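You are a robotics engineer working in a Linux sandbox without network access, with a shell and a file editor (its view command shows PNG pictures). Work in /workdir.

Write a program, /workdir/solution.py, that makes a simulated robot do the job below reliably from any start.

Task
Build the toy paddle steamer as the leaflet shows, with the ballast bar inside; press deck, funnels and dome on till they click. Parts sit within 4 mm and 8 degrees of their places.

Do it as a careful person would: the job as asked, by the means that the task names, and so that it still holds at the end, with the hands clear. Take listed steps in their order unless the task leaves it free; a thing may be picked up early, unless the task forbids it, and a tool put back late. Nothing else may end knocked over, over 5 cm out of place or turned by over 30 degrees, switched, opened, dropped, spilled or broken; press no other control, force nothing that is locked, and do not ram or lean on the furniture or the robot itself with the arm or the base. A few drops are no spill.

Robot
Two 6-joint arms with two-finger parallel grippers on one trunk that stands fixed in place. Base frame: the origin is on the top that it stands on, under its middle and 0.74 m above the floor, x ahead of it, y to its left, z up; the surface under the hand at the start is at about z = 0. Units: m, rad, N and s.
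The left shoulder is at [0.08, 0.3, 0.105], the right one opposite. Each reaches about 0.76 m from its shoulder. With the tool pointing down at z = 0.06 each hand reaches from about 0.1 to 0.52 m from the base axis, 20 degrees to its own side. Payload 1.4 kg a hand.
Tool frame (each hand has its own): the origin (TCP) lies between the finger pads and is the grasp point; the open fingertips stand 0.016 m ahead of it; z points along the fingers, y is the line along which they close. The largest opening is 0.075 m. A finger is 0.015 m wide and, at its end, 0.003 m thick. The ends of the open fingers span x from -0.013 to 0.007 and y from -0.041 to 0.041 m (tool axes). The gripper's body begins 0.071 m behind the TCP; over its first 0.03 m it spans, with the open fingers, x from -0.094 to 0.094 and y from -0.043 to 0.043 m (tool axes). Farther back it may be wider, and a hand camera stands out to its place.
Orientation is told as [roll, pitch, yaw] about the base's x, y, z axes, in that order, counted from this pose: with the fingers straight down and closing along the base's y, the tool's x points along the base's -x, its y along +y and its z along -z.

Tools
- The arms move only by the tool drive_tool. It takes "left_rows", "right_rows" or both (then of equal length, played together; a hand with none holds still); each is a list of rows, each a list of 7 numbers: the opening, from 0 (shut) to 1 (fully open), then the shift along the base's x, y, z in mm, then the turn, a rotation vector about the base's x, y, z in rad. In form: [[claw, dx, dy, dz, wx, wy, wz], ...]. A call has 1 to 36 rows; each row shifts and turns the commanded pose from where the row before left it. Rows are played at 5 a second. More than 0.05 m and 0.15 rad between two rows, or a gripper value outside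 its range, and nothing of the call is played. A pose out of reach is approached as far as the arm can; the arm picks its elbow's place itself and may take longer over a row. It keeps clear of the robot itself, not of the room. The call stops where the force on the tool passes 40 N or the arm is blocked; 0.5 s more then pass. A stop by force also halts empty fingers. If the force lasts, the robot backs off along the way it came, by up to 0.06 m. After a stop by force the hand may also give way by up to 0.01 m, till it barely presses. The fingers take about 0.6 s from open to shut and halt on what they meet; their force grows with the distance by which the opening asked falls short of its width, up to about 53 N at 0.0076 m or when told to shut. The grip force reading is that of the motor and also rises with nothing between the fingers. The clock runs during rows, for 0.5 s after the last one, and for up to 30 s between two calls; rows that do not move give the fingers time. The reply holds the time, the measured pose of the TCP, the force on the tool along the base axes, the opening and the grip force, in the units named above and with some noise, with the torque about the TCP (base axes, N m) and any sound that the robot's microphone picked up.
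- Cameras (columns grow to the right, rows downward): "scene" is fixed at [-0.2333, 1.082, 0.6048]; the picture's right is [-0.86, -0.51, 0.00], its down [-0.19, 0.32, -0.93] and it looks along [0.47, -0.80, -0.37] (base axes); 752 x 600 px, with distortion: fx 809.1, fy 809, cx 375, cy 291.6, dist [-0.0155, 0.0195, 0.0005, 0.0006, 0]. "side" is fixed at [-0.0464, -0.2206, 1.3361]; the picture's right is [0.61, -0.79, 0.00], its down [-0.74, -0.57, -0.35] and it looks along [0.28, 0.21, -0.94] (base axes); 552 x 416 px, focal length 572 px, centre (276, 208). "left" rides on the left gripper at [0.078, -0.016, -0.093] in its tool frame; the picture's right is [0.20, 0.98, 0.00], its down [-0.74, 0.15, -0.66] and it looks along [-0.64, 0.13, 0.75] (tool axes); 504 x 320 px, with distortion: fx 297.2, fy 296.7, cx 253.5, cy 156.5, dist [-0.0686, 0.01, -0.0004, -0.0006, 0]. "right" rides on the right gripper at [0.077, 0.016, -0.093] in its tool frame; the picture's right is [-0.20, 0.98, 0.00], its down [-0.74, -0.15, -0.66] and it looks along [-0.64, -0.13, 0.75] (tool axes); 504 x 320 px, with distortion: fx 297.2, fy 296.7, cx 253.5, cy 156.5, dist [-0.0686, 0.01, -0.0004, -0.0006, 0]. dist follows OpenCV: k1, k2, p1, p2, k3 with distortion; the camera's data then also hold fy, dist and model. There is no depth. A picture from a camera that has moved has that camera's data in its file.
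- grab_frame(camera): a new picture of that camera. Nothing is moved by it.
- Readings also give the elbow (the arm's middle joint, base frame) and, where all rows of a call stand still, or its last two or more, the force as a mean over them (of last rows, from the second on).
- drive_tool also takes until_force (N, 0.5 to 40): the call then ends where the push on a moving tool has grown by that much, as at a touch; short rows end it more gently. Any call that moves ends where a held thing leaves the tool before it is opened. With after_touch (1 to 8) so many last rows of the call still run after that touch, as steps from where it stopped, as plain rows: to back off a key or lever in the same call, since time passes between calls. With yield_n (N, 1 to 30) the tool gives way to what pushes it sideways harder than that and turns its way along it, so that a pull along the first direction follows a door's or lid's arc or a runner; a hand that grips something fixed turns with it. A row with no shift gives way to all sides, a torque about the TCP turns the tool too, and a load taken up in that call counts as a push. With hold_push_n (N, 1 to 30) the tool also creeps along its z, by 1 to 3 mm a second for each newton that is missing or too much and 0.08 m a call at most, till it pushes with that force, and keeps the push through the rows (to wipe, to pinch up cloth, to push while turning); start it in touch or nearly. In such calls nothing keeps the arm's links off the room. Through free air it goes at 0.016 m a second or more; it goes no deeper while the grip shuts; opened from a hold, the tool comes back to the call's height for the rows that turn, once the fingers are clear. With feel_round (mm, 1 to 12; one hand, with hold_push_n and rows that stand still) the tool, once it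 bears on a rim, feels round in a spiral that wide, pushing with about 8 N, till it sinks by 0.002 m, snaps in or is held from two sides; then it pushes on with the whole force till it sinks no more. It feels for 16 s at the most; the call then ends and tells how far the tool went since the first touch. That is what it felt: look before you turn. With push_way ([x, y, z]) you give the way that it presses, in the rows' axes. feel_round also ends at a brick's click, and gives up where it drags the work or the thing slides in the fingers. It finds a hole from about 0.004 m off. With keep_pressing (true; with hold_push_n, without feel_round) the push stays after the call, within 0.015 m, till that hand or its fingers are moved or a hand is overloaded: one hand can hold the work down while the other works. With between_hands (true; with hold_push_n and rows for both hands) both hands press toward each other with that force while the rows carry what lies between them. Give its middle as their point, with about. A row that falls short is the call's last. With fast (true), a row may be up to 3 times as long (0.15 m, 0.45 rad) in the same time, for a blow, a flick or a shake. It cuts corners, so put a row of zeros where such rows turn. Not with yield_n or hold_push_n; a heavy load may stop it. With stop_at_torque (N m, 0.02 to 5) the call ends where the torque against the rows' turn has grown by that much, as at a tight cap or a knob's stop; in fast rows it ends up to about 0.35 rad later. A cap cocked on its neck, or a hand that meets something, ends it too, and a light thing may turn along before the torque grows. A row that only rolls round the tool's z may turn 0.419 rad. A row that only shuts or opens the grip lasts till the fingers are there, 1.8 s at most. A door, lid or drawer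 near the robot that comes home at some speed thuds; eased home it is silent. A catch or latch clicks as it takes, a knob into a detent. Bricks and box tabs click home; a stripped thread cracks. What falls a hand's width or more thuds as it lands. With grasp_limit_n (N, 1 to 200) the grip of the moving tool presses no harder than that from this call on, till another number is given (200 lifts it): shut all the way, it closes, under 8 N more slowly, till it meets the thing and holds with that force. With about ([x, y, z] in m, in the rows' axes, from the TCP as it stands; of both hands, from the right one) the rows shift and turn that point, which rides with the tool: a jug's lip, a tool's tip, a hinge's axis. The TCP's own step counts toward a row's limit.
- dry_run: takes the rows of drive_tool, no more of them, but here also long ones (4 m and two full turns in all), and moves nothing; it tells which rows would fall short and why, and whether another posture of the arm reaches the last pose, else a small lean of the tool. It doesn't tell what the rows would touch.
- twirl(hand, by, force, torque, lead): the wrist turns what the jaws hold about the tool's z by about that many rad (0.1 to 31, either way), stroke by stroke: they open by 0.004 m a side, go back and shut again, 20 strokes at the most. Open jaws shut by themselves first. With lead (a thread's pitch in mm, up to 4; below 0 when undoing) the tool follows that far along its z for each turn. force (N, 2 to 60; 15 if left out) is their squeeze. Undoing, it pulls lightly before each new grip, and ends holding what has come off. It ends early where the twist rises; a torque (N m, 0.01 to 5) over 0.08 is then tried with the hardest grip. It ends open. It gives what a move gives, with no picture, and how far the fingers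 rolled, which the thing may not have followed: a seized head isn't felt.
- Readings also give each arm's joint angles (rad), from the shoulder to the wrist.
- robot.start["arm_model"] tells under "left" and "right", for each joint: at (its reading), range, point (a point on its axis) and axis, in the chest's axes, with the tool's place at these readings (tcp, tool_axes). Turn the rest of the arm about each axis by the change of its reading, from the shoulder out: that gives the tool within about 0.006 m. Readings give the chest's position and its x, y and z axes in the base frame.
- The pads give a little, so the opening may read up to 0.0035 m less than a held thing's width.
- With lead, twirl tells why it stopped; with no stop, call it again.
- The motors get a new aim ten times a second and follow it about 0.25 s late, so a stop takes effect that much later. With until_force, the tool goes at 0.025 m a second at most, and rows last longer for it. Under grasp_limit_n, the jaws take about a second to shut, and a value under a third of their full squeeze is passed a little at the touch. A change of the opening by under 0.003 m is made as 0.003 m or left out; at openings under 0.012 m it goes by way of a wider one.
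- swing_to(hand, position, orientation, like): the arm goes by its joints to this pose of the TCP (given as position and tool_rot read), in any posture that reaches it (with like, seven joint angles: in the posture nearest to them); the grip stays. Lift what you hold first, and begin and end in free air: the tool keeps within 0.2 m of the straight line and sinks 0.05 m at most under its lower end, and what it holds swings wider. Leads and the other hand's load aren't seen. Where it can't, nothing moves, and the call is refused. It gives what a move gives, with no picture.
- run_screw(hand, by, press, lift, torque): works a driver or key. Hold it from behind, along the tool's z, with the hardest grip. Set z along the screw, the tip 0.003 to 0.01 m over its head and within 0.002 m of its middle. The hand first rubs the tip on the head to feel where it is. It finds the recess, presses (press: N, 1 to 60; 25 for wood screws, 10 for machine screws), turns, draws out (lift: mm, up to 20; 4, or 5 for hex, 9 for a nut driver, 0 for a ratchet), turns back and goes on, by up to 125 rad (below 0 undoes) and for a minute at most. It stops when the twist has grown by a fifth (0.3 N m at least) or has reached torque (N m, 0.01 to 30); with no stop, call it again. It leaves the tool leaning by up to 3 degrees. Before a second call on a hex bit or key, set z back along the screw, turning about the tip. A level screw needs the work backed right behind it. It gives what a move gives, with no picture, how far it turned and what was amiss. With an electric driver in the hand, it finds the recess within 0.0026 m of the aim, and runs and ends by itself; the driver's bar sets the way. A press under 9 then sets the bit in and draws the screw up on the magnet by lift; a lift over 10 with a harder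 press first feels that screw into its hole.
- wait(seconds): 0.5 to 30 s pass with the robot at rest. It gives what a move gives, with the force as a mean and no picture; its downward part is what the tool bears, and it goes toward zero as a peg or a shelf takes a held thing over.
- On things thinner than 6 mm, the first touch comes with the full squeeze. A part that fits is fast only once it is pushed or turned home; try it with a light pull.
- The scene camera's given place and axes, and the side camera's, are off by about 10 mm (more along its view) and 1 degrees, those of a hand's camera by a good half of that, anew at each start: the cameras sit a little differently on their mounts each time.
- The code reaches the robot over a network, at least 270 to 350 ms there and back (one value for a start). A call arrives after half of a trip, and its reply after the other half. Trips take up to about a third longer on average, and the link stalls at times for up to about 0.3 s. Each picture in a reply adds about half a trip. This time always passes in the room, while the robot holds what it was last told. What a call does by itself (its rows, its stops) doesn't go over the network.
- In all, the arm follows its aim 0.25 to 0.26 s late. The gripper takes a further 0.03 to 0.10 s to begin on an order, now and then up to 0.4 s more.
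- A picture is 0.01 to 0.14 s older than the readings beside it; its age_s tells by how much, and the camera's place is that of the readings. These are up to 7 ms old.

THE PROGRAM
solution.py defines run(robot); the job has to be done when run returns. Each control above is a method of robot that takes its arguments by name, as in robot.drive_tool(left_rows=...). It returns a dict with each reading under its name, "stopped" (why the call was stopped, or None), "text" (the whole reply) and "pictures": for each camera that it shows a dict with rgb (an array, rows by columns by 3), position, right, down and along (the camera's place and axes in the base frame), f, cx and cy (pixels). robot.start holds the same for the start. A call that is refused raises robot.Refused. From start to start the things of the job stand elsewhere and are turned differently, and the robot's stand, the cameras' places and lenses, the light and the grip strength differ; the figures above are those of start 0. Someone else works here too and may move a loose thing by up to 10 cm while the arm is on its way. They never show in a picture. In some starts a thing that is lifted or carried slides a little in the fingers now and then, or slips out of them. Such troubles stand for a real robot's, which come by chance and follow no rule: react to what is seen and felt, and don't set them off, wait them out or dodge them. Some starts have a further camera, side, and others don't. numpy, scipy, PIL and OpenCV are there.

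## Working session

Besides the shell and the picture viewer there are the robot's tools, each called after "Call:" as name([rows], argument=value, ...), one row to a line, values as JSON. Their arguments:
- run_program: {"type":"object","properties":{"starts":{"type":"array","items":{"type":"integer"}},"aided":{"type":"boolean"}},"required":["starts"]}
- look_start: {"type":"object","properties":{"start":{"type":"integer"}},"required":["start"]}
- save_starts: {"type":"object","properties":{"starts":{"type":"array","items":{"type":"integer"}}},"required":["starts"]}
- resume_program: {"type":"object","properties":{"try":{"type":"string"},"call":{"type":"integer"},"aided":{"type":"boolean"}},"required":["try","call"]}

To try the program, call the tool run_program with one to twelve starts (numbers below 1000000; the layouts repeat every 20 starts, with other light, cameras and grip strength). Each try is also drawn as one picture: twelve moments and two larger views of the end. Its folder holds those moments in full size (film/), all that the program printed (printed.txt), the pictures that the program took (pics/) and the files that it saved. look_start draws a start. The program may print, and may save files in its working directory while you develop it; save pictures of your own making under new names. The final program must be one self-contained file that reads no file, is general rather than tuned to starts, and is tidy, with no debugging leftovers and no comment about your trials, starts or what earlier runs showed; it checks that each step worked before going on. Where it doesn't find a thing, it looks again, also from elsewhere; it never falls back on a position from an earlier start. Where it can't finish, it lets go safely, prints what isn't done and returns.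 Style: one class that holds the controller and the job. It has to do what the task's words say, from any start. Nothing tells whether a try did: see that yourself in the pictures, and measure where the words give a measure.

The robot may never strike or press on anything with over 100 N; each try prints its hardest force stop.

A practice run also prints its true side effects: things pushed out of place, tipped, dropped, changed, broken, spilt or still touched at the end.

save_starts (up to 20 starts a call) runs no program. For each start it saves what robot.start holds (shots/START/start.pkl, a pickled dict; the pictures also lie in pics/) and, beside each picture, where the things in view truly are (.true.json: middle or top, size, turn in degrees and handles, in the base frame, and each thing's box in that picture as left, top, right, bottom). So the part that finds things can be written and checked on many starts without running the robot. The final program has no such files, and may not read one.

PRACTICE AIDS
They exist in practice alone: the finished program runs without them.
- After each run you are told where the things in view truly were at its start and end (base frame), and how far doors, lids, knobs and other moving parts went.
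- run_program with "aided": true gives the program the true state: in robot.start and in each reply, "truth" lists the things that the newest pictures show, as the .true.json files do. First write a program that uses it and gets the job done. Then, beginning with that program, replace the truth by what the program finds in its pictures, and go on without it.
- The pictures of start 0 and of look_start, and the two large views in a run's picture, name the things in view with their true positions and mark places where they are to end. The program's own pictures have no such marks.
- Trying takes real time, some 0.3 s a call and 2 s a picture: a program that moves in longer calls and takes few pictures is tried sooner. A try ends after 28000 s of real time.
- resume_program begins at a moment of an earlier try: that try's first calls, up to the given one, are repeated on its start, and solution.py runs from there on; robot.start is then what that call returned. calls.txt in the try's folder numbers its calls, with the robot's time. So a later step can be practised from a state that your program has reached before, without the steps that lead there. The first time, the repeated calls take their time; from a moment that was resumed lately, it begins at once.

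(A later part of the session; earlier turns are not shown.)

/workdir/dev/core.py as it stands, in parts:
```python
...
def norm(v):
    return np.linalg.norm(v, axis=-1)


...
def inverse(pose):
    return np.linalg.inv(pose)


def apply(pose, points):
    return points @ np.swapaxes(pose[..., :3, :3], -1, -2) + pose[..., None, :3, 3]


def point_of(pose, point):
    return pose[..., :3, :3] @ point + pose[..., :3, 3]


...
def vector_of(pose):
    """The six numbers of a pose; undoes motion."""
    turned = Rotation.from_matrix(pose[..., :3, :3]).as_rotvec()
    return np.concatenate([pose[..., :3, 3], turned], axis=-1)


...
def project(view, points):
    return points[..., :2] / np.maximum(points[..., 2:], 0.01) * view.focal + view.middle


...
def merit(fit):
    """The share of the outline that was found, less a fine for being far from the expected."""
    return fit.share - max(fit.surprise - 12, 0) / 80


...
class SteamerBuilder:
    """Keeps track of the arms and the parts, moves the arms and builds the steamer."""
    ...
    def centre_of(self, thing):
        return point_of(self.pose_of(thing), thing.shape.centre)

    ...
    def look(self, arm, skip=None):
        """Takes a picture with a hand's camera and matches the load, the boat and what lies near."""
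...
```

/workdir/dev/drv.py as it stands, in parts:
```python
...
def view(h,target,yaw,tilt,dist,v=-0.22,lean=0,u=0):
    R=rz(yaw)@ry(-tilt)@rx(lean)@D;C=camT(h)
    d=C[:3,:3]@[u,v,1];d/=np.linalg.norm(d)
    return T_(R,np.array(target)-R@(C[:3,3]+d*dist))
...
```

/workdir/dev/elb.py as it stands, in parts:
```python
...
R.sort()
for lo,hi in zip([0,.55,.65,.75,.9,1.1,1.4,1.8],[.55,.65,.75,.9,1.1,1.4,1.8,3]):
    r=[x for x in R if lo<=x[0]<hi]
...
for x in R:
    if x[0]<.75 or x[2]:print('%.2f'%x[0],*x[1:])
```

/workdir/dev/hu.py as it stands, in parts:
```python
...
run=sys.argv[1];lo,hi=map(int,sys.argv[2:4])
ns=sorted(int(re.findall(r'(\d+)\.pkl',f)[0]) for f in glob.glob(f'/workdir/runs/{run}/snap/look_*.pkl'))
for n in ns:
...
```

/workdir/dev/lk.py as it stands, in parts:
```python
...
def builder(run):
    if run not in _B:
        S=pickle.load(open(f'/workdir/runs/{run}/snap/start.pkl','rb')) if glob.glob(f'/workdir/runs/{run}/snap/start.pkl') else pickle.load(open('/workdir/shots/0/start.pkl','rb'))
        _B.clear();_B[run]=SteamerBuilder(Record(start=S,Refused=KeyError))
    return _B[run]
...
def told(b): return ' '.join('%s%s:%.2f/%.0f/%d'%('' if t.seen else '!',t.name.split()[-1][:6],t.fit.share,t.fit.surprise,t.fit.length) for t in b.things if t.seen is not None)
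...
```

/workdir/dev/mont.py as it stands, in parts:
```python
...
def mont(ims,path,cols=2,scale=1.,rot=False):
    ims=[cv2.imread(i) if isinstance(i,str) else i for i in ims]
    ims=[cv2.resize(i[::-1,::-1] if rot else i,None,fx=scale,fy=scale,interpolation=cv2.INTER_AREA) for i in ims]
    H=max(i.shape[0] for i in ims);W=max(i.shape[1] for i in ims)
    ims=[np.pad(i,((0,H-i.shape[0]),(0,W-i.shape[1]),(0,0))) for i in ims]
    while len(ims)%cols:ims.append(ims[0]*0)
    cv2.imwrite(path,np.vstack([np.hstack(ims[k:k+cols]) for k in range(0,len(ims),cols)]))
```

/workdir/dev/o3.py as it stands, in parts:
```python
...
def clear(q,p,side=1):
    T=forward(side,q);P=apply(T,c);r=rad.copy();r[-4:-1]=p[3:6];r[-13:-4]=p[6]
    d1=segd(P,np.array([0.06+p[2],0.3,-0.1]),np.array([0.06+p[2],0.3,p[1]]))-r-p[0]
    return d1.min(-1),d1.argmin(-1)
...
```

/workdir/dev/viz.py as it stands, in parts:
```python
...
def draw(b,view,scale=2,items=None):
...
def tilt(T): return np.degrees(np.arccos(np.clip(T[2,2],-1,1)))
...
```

View /workdir/v/a.png

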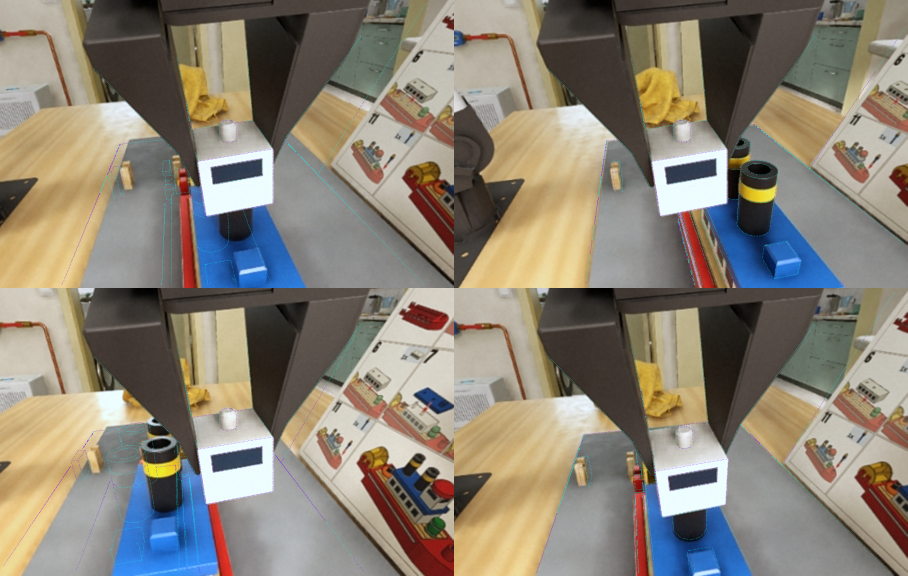

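```bash
cd /workdir/dev; export OMP_NUM_THREADS=1; sed -i 's/x\[0\]<.75 or x\[2\]/x[0]<1.05/; s/\[0,.55,.65,.75,.9,1.1,1.4,1.8\],\[.55,.65,.75,.9,1.1,1.4,1.8,3\]/[0,.65,.75,.85,.95,1.1,1.4,1.8],[.65,.75,.85,.95,1.1,1.4,1.8,3]/' elb.py; python elb.py '02[0-9]' | cut -c1-90 | awk 'NR<=8{print;next}{printf "%s %s %s %s %s | ",$1,$2,($3=="True"?"!":""),$4,substr($5,1,3) substr($5,10)}'; echo;  L=../runs/029_start129/log.txt; sed -n '455,500p' $L | grep -v "glide\|line_up"| cut -c1-260
```

```text
0 0.65 17 calls 22.0 exc 9
0.65 0.75 8 calls 31.0 exc 1
0.75 0.85 28 calls 20.0 exc 8
0.85 0.95 24 calls 22.0 exc 4
0.95 1.1 45 calls 15.0 exc 12
1.1 1.4 164 calls 25.0 exc 9
1.4 1.8 234 calls 22.0 exc 11
1.8 3 193 calls 26.0 exc 15
0.35 1  wheelhouse 029130 | 0.37 7 ! wheelhouse 026110 | 0.37 6 ! wheelhouse 029130 | 0.41 2 ! wheelhouse 026110 | 0.42 21 ! wheelhouse 026110 | 0.43 10 ! wheelhouse 026110 | 0.49 14 ! wheelhouse 026110 | 0.49 33  wheelhouse 026110 | 0.55 23 ! wheelhouse 026110 | 0.55 19 ! dome 029130 | 0.56 82  dome 02490 | 0.57 18  lifebuoy 02484 | 0.59 8 ! lifebuoy 02373 | 0.59 21  lifebuoy 02373 | 0.59 28  lifebuoy 029133 | 0.62 17  lifebuoy 02593 | 0.64 59  wheelhouse 02490 | 0.65 22  lifebuoy 02140 | 0.69 19  lifebuoy 02487 | 0.70 30  roof 02496 | 0.70 40  wheelhouse 02156 | 0.72 42  roof 029130 | 0.72 1 ! wheelhouse 02141 | 0.72 69  dome 029130 | 0.74 27  lifebuoy 029127 | 0.76 1 ! roof 02140 | 0.76 47  dome 02361 | 0.77 1 ! roof 02140 | 0.77 15  roof 026110 | 0.78 22  cabin 02595 | 0.79 16  roof 026100 | 0.80 19  lifebuoy 02144 | 0.80 23 ! roof 029130 | 0.81 49  lifebuoy 029124 | 0.81 32  roof 02480 | 0.81 1 ! wheelhouse 02141 | 0.81 19  lifebuoy 02147 | 0.81 22  lifebuoy 02378 | 0.81 29  roof 029133 | 0.81 32  roof 02156 | 0.82 27  wheelhouse 029124 | 0.82 22  dome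 029141 | 0.82 15  dome 02481 | 0.82 24  lifebuoy 02598 | 0.82 53  dome 028121 | 0.82 23  lifebuoy 02149 | 0.82 29  roof 02490 | 0.82 24  roof 02373 | 0.83 1 ! roof 02147 | 0.84 24  lifebuoy 02489 | 0.84 1 ! roof 02149 | 0.84 1 ! roof 02147 | 0.85 1 ! roof 02149 | 0.85 1 ! roof 02140 | 0.85 1 ! wheelhouse 02378 | 0.85 1 ! roof 02140 | 0.86 29  roof 029127 | 0.87 23  roof 02487 | 0.87 18  lifebuoy 02494 | 0.87 22  lifebuoy 029129 | 0.88 25  roof 02494 | 0.88 29  wheelhouse 029141 | 0.88 26  roof 02593 | 0.90 22  roof 02489 | 0.90 22  lifebuoy 02142 | 0.90 23  roof 029129 | 0.90 16  wheelhouse 02361 | 0.90 51  cabin 02375 | 0.92 20  dome 026100 | 0.92 18  wheelhouse 02378 | 0.93 20  wheelhouse 02484 | 0.93 25  lifebuoy 026102 | 0.94 27  wheelhouse 02481 | 0.94 13  wheelhouse 029127 | 0.94 53  roof 02374 | 0.95 31  lifebuoy 02592 | 0.95 10 ! wheelhouse 02141 | 0.95 12  lifebuoy 02143 | 0.95 10  lifebuoy 029132 | 0.95 21  wheelhouse 028121 | 0.96 14  dome 02480 | 0.98 29  roof 02598 | 0.98 16  lifebuoy 02483 | 0.99 22  roof 029132 | 0.99 17  lifebuoy 02372 | 0.99 22  cabin 02597 | 1.00 1 ! roof 02144 | 1.00 19  dome 02378 | 1.00 25  wheelhouse 026100 | 1.00 1 ! roof 02144 | 1.00 33  roof 02378 | 1.00 10 ! wheelhouse 02141 | 1.02 22  roof 02140 | 1.02 19  dome 02494 | 1.03 13  roof 029124 | 1.03 21  wheelhouse 02487 | 1.03 1 ! roof 02142 | 1.04 19  dome 02374 | 1.04 26  lifebuoy 029123 | 1.04 21  dome 02598 | 1.05 1 ! roof 02142 | 1.05 20  wheelhouse 02373 | 1.05 18  lifebuoy 02482 | 
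 plan dome #558 right cost 1.45 w38 tilt 20 stop None
 > pick_up dome #558 t=1091
  look right #560 dome:0.98/0/80
  look right #563 dome:0.98/1/91
  set_opening right 0 #568 F[1.  0.2 0.9] w36.7 g47
 > carry right wheelhouse #569 t=1113
 > enter right 0.0075 #570 t=1119
  look right #571 hull:0.95/1/152 roof:1.00/1/80 !funnel:0.37/1/14 funnel:0.92/3/84 wheelh:0.55/0/43 dome:0.92/1/44 | inhand [-0.5 -0.  -0.4] [-0.4 -7.9 -0.2] off [-2.9 -2.8 29.1] 13
  look right #576 hull:0.93/1/166 roof:1.00/1/86 funnel:0.90/2/92 wheelh:0.54/0/59 dome:0.80/1/48 | inhand [-0.5 -0.  -0.4] [ 0.2 -4.9  0.1] off [ 0.1 -0.8 11.6] 10
  sink right 0.1372 #578x2 True left -0.2 F[-2.5 -1.6  0.3] w36.7
  look right #579 hull:0.93/1/169 roof:1.00/0/89 funnel:0.88/2/109 wheelh:0.52/0/56 dome:0.83/2/48 | inhand [-1.7 -0.2 -2.4] [ -4.8 219.   -1.8] off [1.5 0.1 5.4] 209
  sink right 0.132 #582x3 False left 2.4 F[-3.9 -3.9  2. ] w36.7
  look right #583 hull:0.93/1/174 roof:1.00/1/90 funnel:0.88/2/112 wheelh:0.47/2/43 dome:0.81/0/46 | inhand [-0.1 -0.1  0.1] [-0.9 -0.1 -0.1] off [0.9 0.2 3.1] 214
  foot_error dome #583 [-1.  -0.5  7.3] turn [-70.7 201.5  -2.2] truth [344.  -1. 126.] y13 t1 est-true [-1.6 -1.2  1.8]
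  foot_error dome #583 [-1.  -0.5 -0.2] turn [-70.7 201.5  -2.2] truth [344.  -1. 126.] y13 t1 est-true [-1.6 -1.2  1.8]
  look right #586 hull:0.93/1/170 roof:1.00/0/86 funnel:0.91/1/93 wheelh:0.55/0/70 dome:0.82/4/50 | inhand [0.8 0.2 0.3] [ -0.5 -35.8   0.1] off [ 1.8 -1.2 14.6] 177
  EXC enter right 0.0075 RuntimeError('the dome has shifted in the fingers')
> recover #586 t=1141
 > clear_off #586 t=1141
  set_opening right 0 #588 F[ 1.5  1.6 -0.3] w36.7 g47
 > check_boat #589 t=1150
  look left #592 hull:0.77/4/404 wheel:0.77/3/78 deck:0.57/0/36 lifebu:0.61/0/39 cabin:0.83/2/101 roof:0.77/2/82 funnel:0.79/1/92 funnel:0.90/1/94 wheelh:0.72/0/86
  look left #595 hull:0.79/3/315 wheel:0.79/0/73 deck:0.68/1/46 lifebu:0.80/0/36 cabin:0.78/0/76 roof:0.86/1/69 funnel:0.91/2/86 funnel:0.83/1/54 wheelh:0.74/0/48
  look left #598 hull:0.83/2/488 wheel:0.71/0/19 deck:0.72/0/23 lifebu:0.88/0/13 barrel:0.69/1/53 cabin:0.74/1/129 roof:0.74/1/88 funnel:0.88/1/59 funnel:0.83/0/64 wheelh:0.84/0/90
  look left #601 hull:0.72/1/295 wheel:0.62/1/116 !deck:0.32/0/22 cabin:0.81/0/51 roof:0.88/1/71 funnel:0.85/1/51 funnel:0.69/1/32 wheelh:0.62/0/32
> mount dome #601 t=1171
 > carry right wheelhouse #601 t=1171
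 > enter right 0.0075 #603 t=1181
  look right #604 hull:0.95/1/132 roof:0.99/1/96 funnel:0.65/1/133 wheelh:0.81/0/49 dome:0.81/5/60 | inhand [0.8 0.2 0.3] [ -0.4 -41.    0.2] off [-2.4 -0.6 21.8] 40
  look right #607 hull:0.94/1/153 roof:0.99/1/98 funnel:0.68/2/136 wheelh:0.74/0/51 dome:0.77/3/55 | inhand [0.6 0.2 0.4] [  0.1 -33.    0.2] off [-1.8 -1.3 13.7] 3
  look right #613 hull:0.96/2/142 roof:0.99/0/99 funnel:0.68/1/133 wheelh:0.63/0/64 dome:0.68/0/59 | inhand [-0. -0.  0.] [-1.5  6.3 -0.2] off [ 2.1  0.5 16.1] 31
  look right #618 hull:0.94/1/146 roof:0.99/0/100 funnel:0.68/1/143 wheelh:0.76/0/52 dome:0.72/0/58 | inhand [-0.1 -0.1  0. ] [-1.2  2.2 -0.2] off [ 0.4 -1.  13.4] 21
  sink right 0.1362 #622x4 False left 1.6 F[-4.5 -2.9  2.9] w36.7
  look right #623 hull:0.93/1/166 roof:0.99/1/102 funnel:0.63/1/157 wheelh:0.78/2/34 dome:0.79/0/44 | inhand [ 0.  -0.1  0.1] [-0.8  4.  -0.1] off [-1.7 -0.2  6. ] 8
  foot_error dome #623 [-1.7 -0.2 -1.3] turn [ 1.3  8.2 -1.5] truth [344.   1. 129.] y13 t12 est-true [-1.4 -1.3  1.9]
  look right #626 hull:0.95/1/140 roof:0.98/0/100 funnel:0.67/0/141 wheelh:0.78/0/53 dome:0.65/0/60 | inhand [ 0.  -0.1  0. ] [-0.7  1.5 -0.1] off [ 0.5 -0.2 15.9] 30
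```

```bash
cd /workdir/dev; export OMP_NUM_THREADS=1; cat viz.py | head -40; cat > t1.py <<'E'
from lk import *
import core
np.set_printoptions(precision=1,suppress=True,linewidth=200)
m=core.match
def mm(view,shape,pose,cov,others):
    f=m(view,shape,pose,cov,others)
    if f and shape is B[0].by['dome'].shape:print('   match %.2f merit %.2f sur %.1f len %d'%(f.share,merit(f),f.surprise,f.length),vector_of(inverse(pose)@f.pose)*1e3)
    return f
core.match=mm
B=[builder('029_start129')];ims=[]
for n in (576,579,583):
    b,v=look('029_start129',n);print(n,told(b))
    for o in (None,[]):
        im=draw(b,v,4,o);h,w=im.shape[:2];c=project(v,apply(inverse(v.camera),b.centre_of(b.by['dome'])[None]))[0]*4
        x,y=int(c[0]),int(c[1]);ims.append(im[max(y-250,0):y+250,x-250:x+250])
mont(ims[::2]+ims[1::2],'../v/a.png',3,.8,rot=True)
E
python t1.py; sed -n '/^def merit/,/^def learned/p' ../src/d_vision.py
```

```text
import numpy as np,cv2
import core as C
from mont import mont
np.set_printoptions(precision=2,suppress=True,linewidth=200)
NAMES={'toy hull':'hull','toy deck':'deck','toy cabin':'cabin','cabin roof':'roof','toy wheelhouse':'wheelhouse','toy funnel':'funnel','wheelhouse dome':'dome','toy barrel':'barrel','toy lifebuoy':'lifebuoy','toy mast':'mast','paddle wheel':'paddle wheel','ballast bar':'ballast bar','grey work board':'work board'}
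def draw(b,view,scale=2,items=None):
    im=cv2.resize(np.clip(view.rgb,0,255).astype(np.uint8)[...,::-1],None,fx=scale,fy=scale,interpolation=cv2.INTER_CUBIC)
    if items is None:
        items=b.scene(view)
        if b.board.local is not None:items=items+[(b.board.shape,C.inverse(view.camera)@b.pose_of(b.board))]
    for i,(m,T) in enumerate(items):
        E=C.outline(view,m,T,items[:i]+items[i+1:],step=3/scale)
        for u,v in ((E.pixels+0.5)*scale-0.5).round().astype(int): im[v,u]=(255,255,0) if im[v,u].mean()<150 else (255,0,120)
    return im
def centre(b,t,pose=None): return C.point_of(b.pose_of(t) if pose is None else pose,t.shape.centre)
def tilt(T): return np.degrees(np.arccos(np.clip(T[2,2],-1,1)))
def hits(view,shape,pose,others,scale=3,step=2):
    """outline points coloured by whether they are matched: green yes, blue no"""
    im=cv2.resize(np.clip(view.rgb,0,255).astype(np.uint8)[...,::-1],None,fx=scale,fy=scale,interpolation=cv2.INTER_CUBIC)
    E=C.outline(view,shape,pose,others,step=step)
    if not len(E.points):return im
    p,s=C.edges_near(view,E,3);f=(s*np.exp(-.5*(p/.8)**2)).sum(1)
    px=((E.pixels+0.5)*scale-0.5).round().astype(int)
    for (u,v),g in zip(px,f): im[v:v+2,u:u+2]=(0,255,0) if g>0.4 else (255,120,0)
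    lo=np.maximum(px.min(0)-25,0);hi=px.max(0)+25
    return im[lo[1]:hi[1],lo[0]:hi[0]]
   match 0.80 merit 0.80 sur 0.8 len 48 [-0.4 -0.6  0.2 -4.1  2.7 -0. ]
576 hull:0.93/1/166 roof:1.00/1/86 funnel:0.90/2/92 wheelh:0.54/0/59 dome:0.80/1/48
   match 0.68 merit 0.68 sur 1.6 len 48 [-0.6 -0.7  0.1 -4.4  3.1  0. ]
   match 0.83 merit 0.83 sur 2.4 len 48 [  -0.4   -0.3    1.9  187.1 -113.9   -0.6]
579 hull:0.93/1/169 roof:1.00/0/89 funnel:0.88/2/109 wheelh:0.52/0/56 dome:0.83/2/48
   match 0.81 merit 0.81 sur 0.2 len 46 [-0.1  0.  -0.1 -0.5 -0.8  0.1]
583 hull:0.93/1/174 roof:1.00/1/90 funnel:0.88/2/112 wheelh:0.47/2/43 dome:0.81/0/46
def merit(fit):
    """The share of the outline that was found, less a fine for being far from the expected."""
    return fit.share - max(fit.surprise - 12, 0) / 80


def learned(shared, doubt, fit):
```

View /workdir/v/a.png

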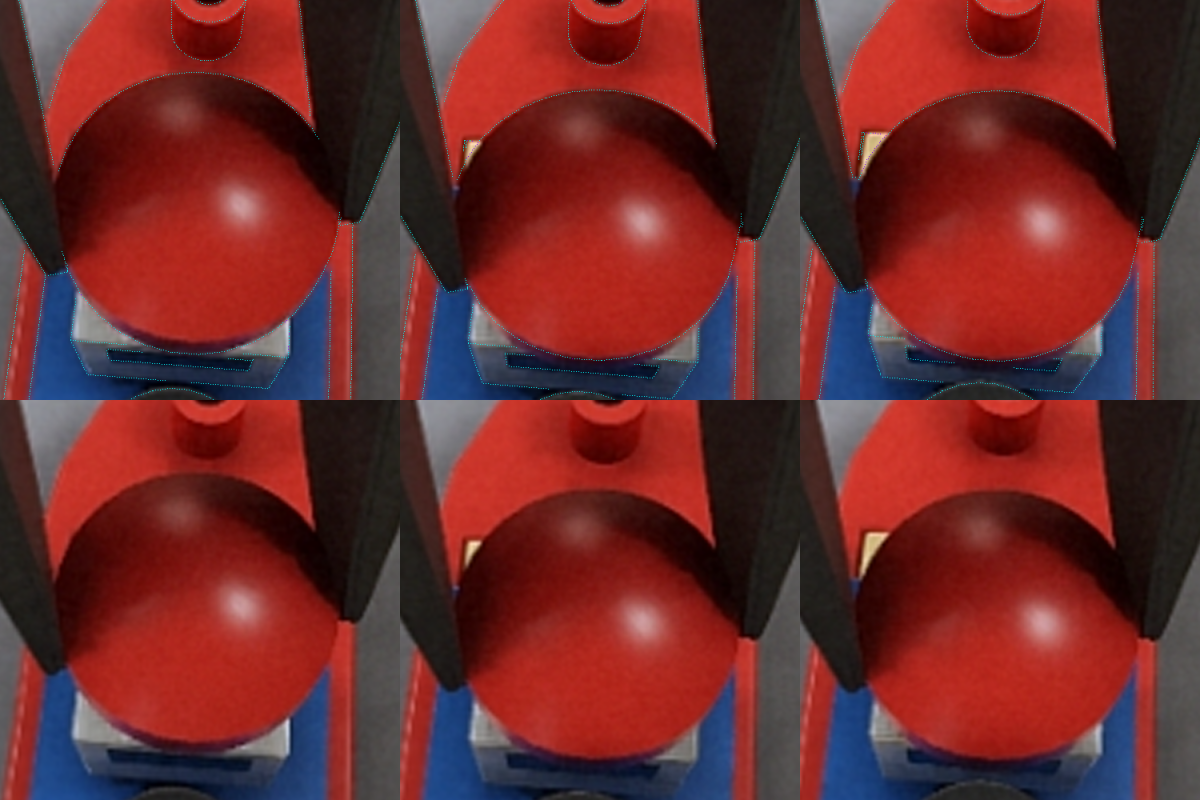

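```bash
cd /workdir/dev; export OMP_NUM_THREADS=1; cat > wd.py <<'E'
import sys,glob,re,os
os.environ['NORGB']='1'
from lk import *
import core
np.set_printoptions(precision=1,suppress=True,linewidth=200)
m=core.match;fits=[]
def mm(*a):
    f=m(*a);fits.append(f);return f
core.match=mm
tr=SteamerBuilder.track
def track(b,view,thing,moved=None,axes=None):
    fits.clear();cam=view.camera;r=tr(b,view,thing,moved,axes)
    if len(fits)==2 and fits[1] and thing.fit is fits[1]:
        L=[x for x in b.S['truth'] or [] if x['name']==rec.TN.get(thing.name,thing.name)]
        cs=[point_of(cam@f.pose,thing.shape.centre) for f in fits];ts=[tilt(cam@f.pose) for f in fits]
        x=min(L,key=lambda x:norm(cs[0]-x['centre'])) if L else None
        print(CUR,thing.name.split()[-1],'L' if thing is view.arm.load else '-','%.2f %.2f %d'%(merit(fits[0]),merit(fits[1]),fits[1].length),'need %.2f'%(.1+200*thing.shape.radius/fits[1].length),'d %.1f'%(norm(cs[0]-cs[1])*1e3),
          *(['err %.1f %.1f'%tuple(norm(c-x['centre'])*1e3 for c in cs),'tilt %.0f %.0f %.0f'%(*ts,x['tilt'])] if x else []),flush=True)
    return r
SteamerBuilder.track=track
for run in sys.argv[1:]:
    ns=sorted(int(re.findall(r'(\d+)\.pkl',f)[0]) for f in glob.glob(f'/workdir/runs/{run}/snap/look_*.pkl'))
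    for n in ns:
        CUR='%s %d'%(run[-3:],n)
        try:look(run,n)
        except Exception as e:print(CUR,'ERR',repr(e)[:50])
E
(timeout 560 python wd.py 029_start12{3,4,5,6,7,8} > wd1.txt &  timeout 560 python wd.py 029_start1{29,30,31,32,33,41} > wd2.txt; wait); wc -l wd?.txt; tail -qn1 wd?.txt
```

```text
  38 wd1.txt
  23 wd2.txt
  61 total
127 562 wheelhouse - 0.45 0.70 156 need 0.14 d 0.7 err 1.3 2.0 tilt 26 27 18
141 414 roof L 0.30 0.76 215 need 0.16 d 1.2 err 2.7 3.5 tilt 1 1 1
```

```bash
cd /workdir/dev; cat wd?.txt | awk '{print (($6-$5>$9)?"keep":"DROP"),$0}' | sort -k1,1 -k4,4 | sed 's/need //'
```

```text
DROP 133 300 barrel L 0.54 0.67 85 0.14 d 1.2 err 0.7 1.6 tilt 1 5 0
DROP 133 313 barrel L 0.53 0.67 85 0.14 d 1.1 err 0.4 0.7 tilt 1 7 2
DROP 130 100 cabin - 0.56 0.71 164 0.17 d 2.4 err 5.9 6.3 tilt 1 1 0
DROP 127 102 deck - 0.67 0.79 62 0.41 d 6.5 err 1.8 6.8 tilt 6 6 6
DROP 129 579 dome L 0.68 0.83 48 0.19 d 2.3 err 2.0 3.0 tilt 1 12 1
DROP 129 674 dome L 0.61 0.72 61 0.17 d 2.1 err 3.5 2.3 tilt 2 10 11
DROP 129 689 dome L 0.63 0.76 49 0.18 d 2.2 err 1.4 3.0 tilt 1 12 2
DROP 129 696 dome L 0.70 0.82 57 0.17 d 1.6 err 3.0 2.5 tilt 3 9 9
DROP 129 719 dome L 0.69 0.79 49 0.19 d 2.0 err 1.8 2.9 tilt 1 12 2
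DROP 129 737 dome L 0.67 0.79 59 0.17 d 2.3 err 2.5 1.4 tilt 3 11 11
DROP 129 906 dome L 0.69 0.86 47 0.19 d 2.0 err 1.5 2.0 tilt 1 12 2
DROP 123 1025 hull - 0.60 0.71 13 2.27 d 1.6 err 0.8 1.2 tilt 0 0 0
DROP 123 1395 hull - 0.32 0.75 43 0.78 d 15.4 err 0.8 15.5 tilt 0 0 0
DROP 123 1422 hull - 0.53 0.72 305 0.20 d 12.7 err 12.4 0.9 tilt 0 0 0
DROP 123 303 hull - 0.62 0.75 243 0.22 d 3.6 err 0.4 3.7 tilt 0 0 0
DROP 123 339 hull - 0.61 0.79 294 0.20 d 1.3 err 5.3 6.5 tilt 0 0 0
DROP 123 341 hull - 0.54 0.66 338 0.19 d 1.5 err 4.5 3.2 tilt 0 0 0
DROP 123 391 hull - 0.56 0.71 365 0.18 d 1.2 err 8.0 9.2 tilt 0 0 0
DROP 123 502 hull - 0.54 0.67 225 0.23 d 2.7 err 1.1 3.8 tilt 0 0 0
DROP 123 516 hull - 0.55 0.65 235 0.23 d 2.5 err 2.8 4.9 tilt 0 0 0
DROP 123 743 hull - 0.61 0.71 192 0.26 d 3.5 err 1.4 4.4 tilt 0 1 0
DROP 123 758 hull - 0.61 0.73 199 0.25 d 2.9 err 2.5 5.0 tilt 0 1 0
DROP 123 761 hull - 0.60 0.71 194 0.25 d 2.6 err 2.9 5.1 tilt 0 0 0
DROP 123 767 hull - 0.62 0.75 181 0.26 d 2.0 err 2.8 4.6 tilt 0 0 0
DROP 123 771 hull - 0.60 0.72 189 0.26 d 2.4 err 2.0 4.3 tilt 0 0 0
DROP 123 777 hull - 0.56 0.74 202 0.25 d 2.2 err 3.1 5.0 tilt 0 1 0
DROP 123 793 hull - 0.54 0.72 246 0.22 d 0.8 err 7.4 8.1 tilt 0 1 0
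DROP 123 825 hull - 0.51 0.73 246 0.22 d 0.9 err 8.8 9.7 tilt 0 1 0
DROP 123 975 hull - 0.63 0.80 277 0.21 d 1.0 err 5.2 6.1 tilt 0 0 0
DROP 125 345 hull - 0.64 0.75 32 1.03 d 1.4 err 0.3 1.5 tilt 0 0 0
DROP 125 424 hull - 0.70 0.81 44 0.77 d 6.9 err 1.0 7.5 tilt 0 0 0
DROP 127 459 hull - 0.52 0.68 298 0.20 d 0.3 err 1.0 1.3 tilt 0 0 0
DROP 130 233 hull - 0.54 0.70 67 0.55 d 8.2 err 1.7 9.4 tilt 0 0 0
DROP 130 780 hull - 0.26 0.52 149 0.30 d 1.0 err 7.7 7.4 tilt 0 0 0
DROP 131 68 wheel - 0.51 0.81 9 0.96 d 10.9 err 3.4 11.9 tilt 90 90 11
DROP 125 242 wheelhouse - 0.49 0.76 17 0.45 d 12.5 err 11.1 2.2 tilt 18 1 0
keep 124 274 bar L 0.67 0.85 114 0.16 d 6.2 err 7.2 4.1 tilt 1 8 7
keep 124 343 deck - 0.45 0.89 235 0.18 d 14.8 err 15.1 2.8 tilt 1 0 0
keep 126 175 deck L 0.20 0.87 166 0.22 d 3.4 err 5.4 3.4 tilt 0 1 0
keep 127 120 deck - 0.47 0.76 139 0.24 d 6.7 err 6.0 1.7 tilt 6 6 6
keep 129 823 dome L 0.66 0.87 44 0.19 d 2.0 err 1.8 2.3 tilt 1 11 2
keep 123 216 funnel - 0.58 0.79 43 0.21 d 6.7 err 1.0 7.5 tilt 90 90 90
keep 123 249 funnel - 0.37 0.80 44 0.21 d 6.7 err 7.7 1.1 tilt 90 90 90
keep 131 172 funnel - 0.62 0.79 116 0.14 d 1.7 err 1.5 0.2 tilt 90 90 90
keep 131 89 funnel - 0.64 0.80 118 0.14 d 0.3 err 5.6 5.8 tilt 90 90 90
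keep 131 97 funnel - 0.30 0.81 86 0.16 d 3.9 err 2.4 2.1 tilt 90 90 90
keep 132 588 funnel L 0.61 0.78 98 0.15 d 2.7 err 1.6 4.2 tilt 0 1 3
keep 123 1005 hull - 0.46 0.71 408 0.17 d 2.3 err 7.9 10.1 tilt 0 0 0
keep 123 1012 hull - 0.08 0.77 171 0.27 d 10.3 err 8.2 2.5 tilt 0 0 0
keep 123 1409 hull - 0.21 0.70 113 0.36 d 2.9 err 14.1 11.2 tilt 0 0 0
keep 123 348 hull - 0.56 0.78 301 0.20 d 1.9 err 4.4 6.2 tilt 0 0 0
keep 123 476 hull - 0.34 0.75 364 0.18 d 10.6 err 9.0 1.5 tilt 0 0 0
keep 123 522 hull - 0.48 0.71 254 0.22 d 1.5 err 6.6 8.0 tilt 0 0 0
keep 123 701 hull - 0.28 0.82 423 0.17 d 3.1 err 3.2 2.1 tilt 0 0 0
keep 123 912 hull - 0.14 0.82 419 0.17 d 1.1 err 1.9 1.1 tilt 1 0 0
keep 130 239 hull - 0.12 0.61 212 0.24 d 5.3 err 6.2 1.1 tilt 0 0 0
keep 130 812 hull - 0.28 0.73 107 0.38 d 10.1 err 2.1 8.3 tilt 0 0 0
keep 133 335 hull - 0.37 0.60 399 0.17 d 1.4 err 2.5 2.5 tilt 0 0 0
keep 141 414 roof L 0.30 0.76 215 0.16 d 1.2 err 2.7 3.5 tilt 1 1 1
keep 127 562 wheelhouse - 0.45 0.70 156 0.14 d 0.7 err 1.3 2.0 tilt 26 27 18
keep 130 660 wheelhouse L 0.24 0.72 174 0.13 d 7.6 err 19.1 16.4 tilt 6 10 10
```

```bash
cd /workdir/dev; export OMP_NUM_THREADS=1; sed -n '/^def hull_solid/,/^def /p' ../src/b_parts.py; cat > t1.py <<'E'
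from lk import *
ims=[]
for n in (299,934):
    b,v=look('029_start123',n);print(n,told(b),v.camera[:3,3]*1e3)
    ims.append(draw(b,v,3)[:520])
mont(ims,'../v/a.png',1,1,rot=True)
E
python t1.py
```

```text
def hull_solid():
    bow = [(x, side * y, z) for x, y in [(86.7, 37.2), (110, 33.4), (135, 19.2), (149.4, 0.05)]
           for side in (1, -1) for z in (0.3, 37)]
    painted = [(RED, box((-93.8, 86.7), 37.2, (0.3, 5.8))), (RED, bow),
               (RED, box((-93.8, -86.8), 37.2, (0.3, 37))),
               (RED, rod(8.7, 37, 55.7, 118)), (HOLE, rod(4.2, 37, 55.75, 118))]
    for side in (1, -1):
        fork = (side * 28.7, side * 36.9)
        painted += [(RED, box((-93.8, 86.7), (side * 29.9, side * 37.2), (0.3, 37))),
                    (BULK, box(86.8, (side * 26.8, side * 29.9), (25, 29))),
                    (WHITE, box((-92, 86), (side * 36, side * 37.9), (25.2, 31))),
                    (RED, box((-138.7, -93.8), fork, (16.5, 29.5))),
                    (RED, box((-138.7, -128.6), fork, (29.5, 42.7))),
                    (RED, box((-119.6, -109.4), fork, (29.5, 42.7))),
                    (RED, box((side * 30.8, side * 33.7), 13.7, (5.8, 12.4))),
                    (RED, box((14, 30.8), (side * 10.8, side * 13.7), (5.8, 12.4))),
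                    (RED, box((-30.8, -14), (side * 10.8, side * 13.7), (5.8, 12.4)))]
    return solid(*painted)


def ring_solid(paint, radius, thickness):
299 hull:0.71/17/245 deck:0.62/3/181 barrel:0.54/2/93 [155.82 -30.52 101.18]
934 hull:0.77/10/272 deck:0.50/7/207 barrel:0.54/2/97 roof:0.76/4/53 [170.67 -31.44  82.47]
```

View /workdir/v/a.png

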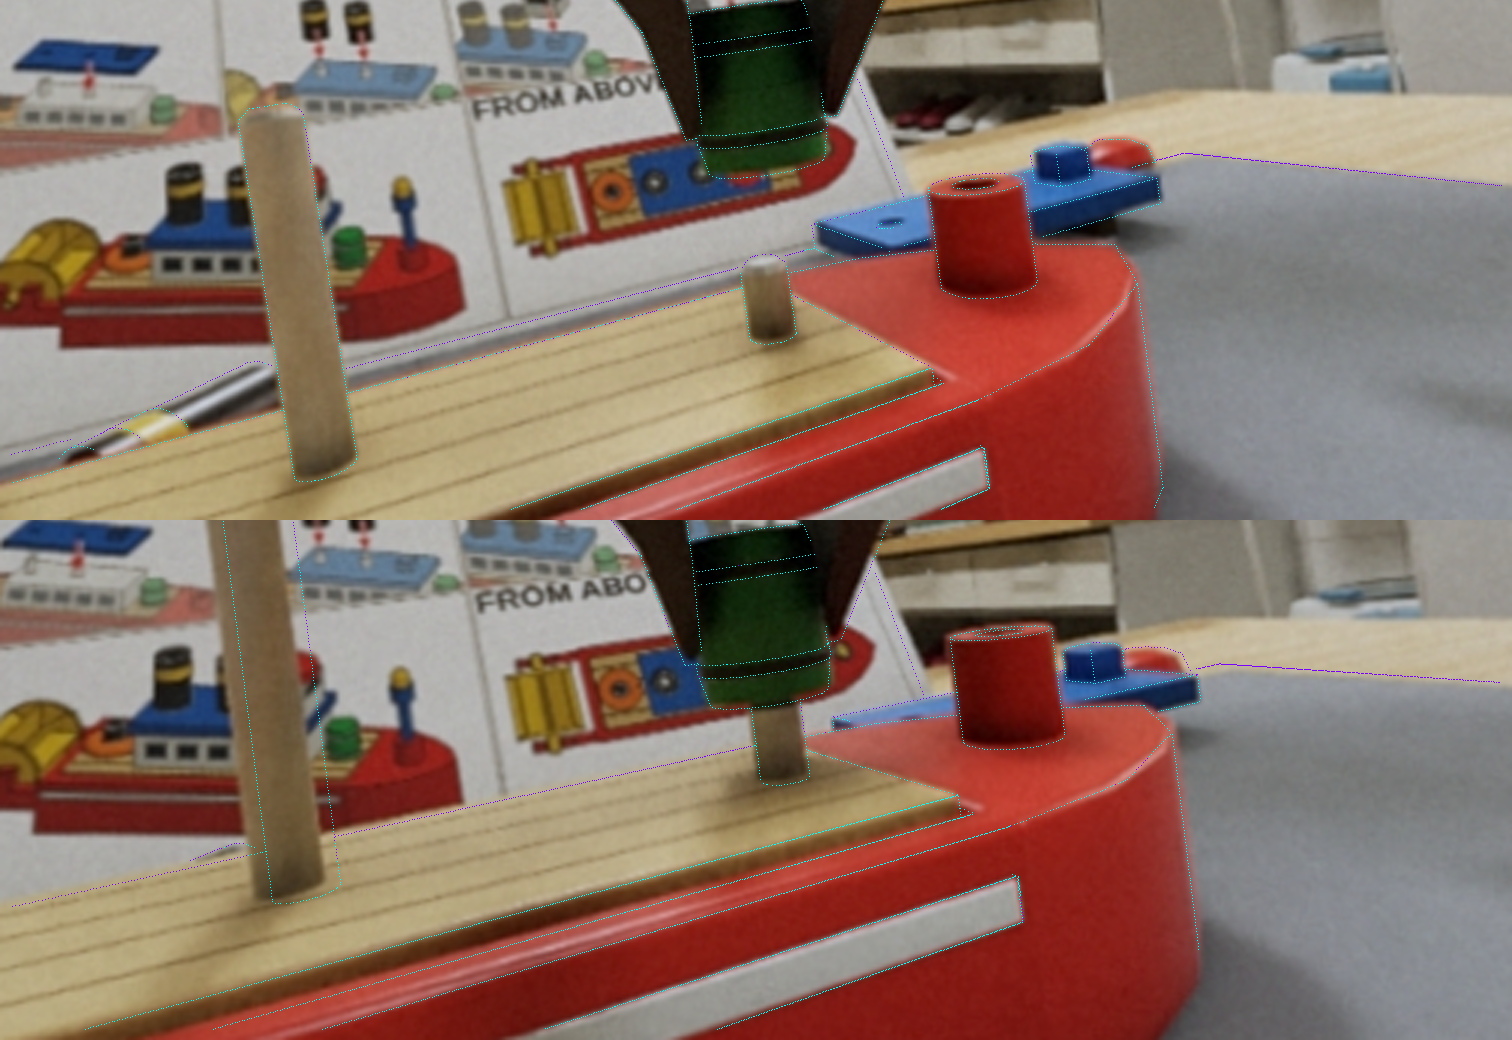

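```bash
cd /workdir/dev; sed -n '338,340p;353,355p' ../runs/029_start131/log.txt | cut -c1-200; L=../runs/029_start132/log.txt; sed -n '588,625p' $L | grep -v "glide\|look left"| cut -c1-200; echo; sed -n '358,367p' ../runs/029_start128/log.txt | cut -c1-200; echo; sed -n '413,428p' ../runs/029_start126/log.txt | cut -c1-200
```

```text
  look right #413 deck:0.84/1/21 roof:0.95/3/18 funnel:0.81/5/131 | inhand [1.6 0.1 0.6] [-0.7  7.7  3.1] off [-2.1  4.5 26.5] 9
  look right #415 deck:0.71/0/20 roof:0.62/1/33 funnel:0.77/5/132 | inhand [1.6 0.1 0.5] [-0.   8.9  0.2] off [-55.9 -26.5  27.1] 23
  look right #417 funnel:0.81/4/132 | inhand [1.5 0.  0.6] [-1.  10.6  4.5] off [49.7 33.6 31.6] 18
  look right #435 deck:0.80/3/14 funnel:0.82/4/132 | inhand [ 1.4 -0.   0.5] [ 0.5 10.9 -2.2] off [-0.6  2.3 28.8] 21
  look right #437 deck:0.78/2/16 funnel:0.84/4/130 | inhand [ 1.4 -0.1  0.4] [ 0.7  8.2 -3.2] off [-53.2 -28.6  29. ] 34
  look right #439 funnel:0.80/4/139 | inhand [ 1.3 -0.   0.6] [ 0.6  9.1 -2.8] off [51.  31.1 33.4] 21
 plan front funnel #746 right cost 4.20 w22 tilt 30 stop None [2s]
 > pick_up front funnel #746 t=1609
  look right #749 hull:0.79/1/101 barrel:0.69/0/19 roof:0.80/1/34 funnel:0.84/1/140 wheelh:0.90/3/208 mast:0.81/1/117
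  look right #752 hull:0.79/2/124 barrel:0.71/2/48 roof:0.91/0/15 funnel:0.76/2/158 wheelh:0.86/2/265 mast:0.87/0/28
  line_up right 0.001 #755x3 miss [-0.9  0.2 -0.2  7.8 11.6 -1.9]
  set_opening right 0 #756 F[-0.5 -0.8 -0.2] w20.5 g47
 > carry right deck #757 t=1634
  EXC carry right deck RuntimeError('the front funnel cannot be put down the way it is held')
> recover #757 t=1634
 > clear_off #757 t=1634
  set_opening right 0 #759 F[ 0.  -0.3 -3.9] w20.5 g47
 > check_boat #760 t=1640
> mount front funnel #772 t=1663
 > carry right deck #772 t=1663
  EXC carry right deck RuntimeError('the front funnel cannot be put down the way it is held')
> recover #772 t=1663
 > clear_off #772 t=1663
  set_opening right 0 #774 F[-3.5  2.8 -5.7] w20.5 g47
 > check_boat #775 t=1671
 > survey #787 t=1693
 > find_parts #798 t=1721
  recognise dome #798 

   recognise rear funnel #426 0.77:58@402,-39 0.77:58@402,-38
  examine rear funnel #426x6 True [423.2 -30.5  19.3] y112 t90 truth [424. -31.  20.] y112 t90 est-true [-0.8  0.5 -0.7]
 plan rear funnel #428x2 left cost 7.65 w22 tilt 10 stop (array([366. , 228.1,  20. ]), np.float64(0.0)) [3s]
 > pick_up rear funnel #428 t=884
  look left #430 hull:0.94/1/258 !deck:0.35/2/16 !roof:0.00/0/12 funnel:0.80/2/119 funnel:0.78/1/38
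  glide left #431 miss [-0.4 -2.8  1.7 -3.  -6.  -5.2] F[-7.7  6.7 -2.7] w43.5
  glide left #432 miss [ -2.7  -2.8  14.9 -21.2   3.9  -1.4] F[ 1.7 -3.7 10.3] w43.5
  look left #433 hull:0.91/0/182 deck:0.89/0/7 cabin:0.91/1/58 funnel:0.80/4/142 funnel:0.70/2/36
   EXC line_up left 0.001 RuntimeError('something is in the way of the left hand')
> recover #441 t=915

 > locate rear funnel #486 t=1021
   look right rear funnel #489 hull:0.74/3/141 deck:0.85/5/37 barrel:0.85/4/164 cabin:0.91/2/60 roof:0.77/3/94
   look right rear funnel #492 hull:0.80/5/357 deck:0.84/5/47 barrel:0.84/5/136 cabin:0.89/1/35 roof:0.82/3/64
   recognise rear funnel #492 0.92:97@364,-126
  examine rear funnel #492x6 True [ 361.1 -105.    19.9] y-170 t90 truth [ 362. -104.   20.] y-170 t90 est-true [-0.9 -1.  -0.1]
 plan rear funnel #494x2 left cost 5.62 w22 tilt 33 stop None [3s]
 > pick_up rear funnel #494 t=1040
  look left #496 !hull:0.02/2/299 !deck:0.02/6/166 !cabin:0.11/5/179 !roof:0.15/6/291 !funnel:0.04/0/146
  EXC pick_up rear funnel RuntimeError('the rear funnel is not where it was')
> recover #496 t=1046
 > clear_off #496 t=1046
 > locate rear funnel #498 t=1054
   look right rear funnel #501 hull:0.78/1/132 deck:0.84/4/39 barrel:0.84/3/163 cabin:0.89/3/56 roof:0.77/2/98
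   look right rear funnel #504 hull:0.80/3/357 deck:0.86/4/47 barrel:0.86/4/131 cabin:0.86/1/39 roof:0.82/2/69
   recognise rear funnel #504 0.92:98@364,-126 0.48:-8@353,-64
  examine rear funnel #504x6 True [ 361.1 -105.1   19.9] y-170 t90 truth [ 362. -104.   20.] y-170 t90 est-true [-0.9 -1.1 -0.1]
```

```bash
cd /workdir/dev; L=../runs/029_start124/log.txt; sed -n '44,335p' $L | grep "plan\|foot_error\|EXC\|set_open\|examine\|mount" | cut -c1-170 | head -44; sed -n '52,56p' $L | cut -c1-200
```

```text
 plan ballast bar #63 left cost 0.71 w20 tilt 0 stop None
  set_opening left 0 #72 F[ 1.9 -1.4 -0.6] w19.4 g47
  foot_error ballast bar #89 [-4.  -3.9 10.8] turn [210.  -75.7   2.1] truth [291.  90.  29.] y89 t14 est-true [ 0.2 -1.2  0.3]
  foot_error ballast bar #93 [-4.1 -0.2  3.8] turn [ 24.   -4.  -14.8] truth [293.  89.  25.] y90 t3 est-true [ 2.7 -0.4  1.3]
  foot_error ballast bar #108 [ 0.8 -4.3  8.2] turn [210.5  74.8  -0.2] truth [289.  86.  26.] y90 t13 est-true [ 1.2 -2.8  0.8]
  foot_error ballast bar #112 [-0.8 -0.7  3.5] turn [27.3 15.6 -3.3] truth [289.  86.  24.] y90 t2 est-true [ 5.2 -0.8  1.6]
  foot_error ballast bar #127 [-4.6  3.9 10.3] turn [-209.5  -65.2   -1.9] truth [295.  90.  28.] y91 t14 est-true [ 3.4 -0.1  1.2]
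  foot_error ballast bar #131 [-2.  -0.   4.1] turn [-16.9  -9.7  18.2] truth [293.  90.  25.] y90 t3 est-true [ 0.7 -2.1  1.5]
  foot_error ballast bar #146 [4.3 1.4 9.3] turn [-213.1   80.9   10.2] truth [296.  83.  26.] y90 t12 est-true [ 0.8 -1.8  1.7]
  foot_error ballast bar #150 [ 3.3 -0.4  3.3] turn [-11.5  12.9   1. ] truth [295.  85.  24.] y90 t2 est-true [-1.1 -2.4  1.7]
  EXC edge_in left RuntimeError('the ballast bar does not go into its place')
  set_opening left 0 #152 F[ 0.3  1.3 -5.4] w19.4 g47
> mount ballast bar #166 t=400
  foot_error ballast bar #182 [-1.  -2.3 15.6] turn [214.  -74.4   1. ] truth [293.  90.  31.] y87 t16 est-true [-0.9 -3.   3.2]
  foot_error ballast bar #187 [1.  0.2 8. ] turn [46.5 16.5 -8.6] truth [295.  89.  27.] y89 t7 est-true [ 1.2 -3.7  2.9]
  foot_error ballast bar #202 [ 7.9 -4.  14. ] turn [208.5  67.8  -1.9] truth [291.  83.  30.] y88 t11 est-true [-0.1 -5.1  2.8]
  foot_error ballast bar #206 [ 8.6 -0.6  7.2] turn [23.1  4.8  5.4] truth [291.  82.  27.] y89 t8 est-true [ 2.5 -4.2  2.6]
  foot_error ballast bar #221 [-3.9  4.5 14.7] turn [-206.9  -70.3    0.5] truth [297.  95.  31.] y91 t17 est-true [ 3.2 -4.   2.4]
  foot_error ballast bar #225 [-2.2  0.2  7.9] turn [-9.4 -6.3 17.3] truth [295.  94.  27.] y89 t8 est-true [ 0.9 -4.4  3.5]
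  foot_error ballast bar #240 [ 5.8  2.1 15.7] turn [-208.4   77.    13.5] truth [298.  85.  32.] y90 t13 est-true [ 1.4 -4.   2.2]
  foot_error ballast bar #245 [8.2 1.2 9.4] turn [-0.7  9.1 10.7] truth [296.  86.  29.] y88 t7 est-true [ 1.5 -4.7  3. ]
  EXC edge_in left RuntimeError('the ballast bar does not go into its place')
  set_opening left 0 #247 F[ 0.8  0.2 -4.7] w19.4 g46
    set_opening left 0.0294 #279 F[-0.9  1.4 -0.6] w29.5 g0
> mount ballast bar #280 t=664
  examine ballast bar #287x7 True [407.8  72.2  17. ] y-1 t180 truth [406.  72.  17.] y-180 t0 est-true [ 1.8  0.2 -0. ]
 plan ballast bar #288 left cost 0.71 w20 tilt 0 stop None
  glide left #73 miss [-0.5  0.4 -1.3  0.9  0.5  0.2] F[ 0.1 -1.1 -6.1] w19.4
 > carry left hull #73 t=196
 > edge_in left #75 t=206
  look left #76 hull:0.93/3/280 bar:0.92/7/88 | inhand [ 1.1 -0.1  0.9] [ -5.7 -15.3   4. ] off [-0.6  1.5 21.3] 19
  glide left #77 miss [-0.7 -0.4 -1.7 -2.3  6.2  1.1] F[ 4.5 -4.7 -1.3] w19.4
```

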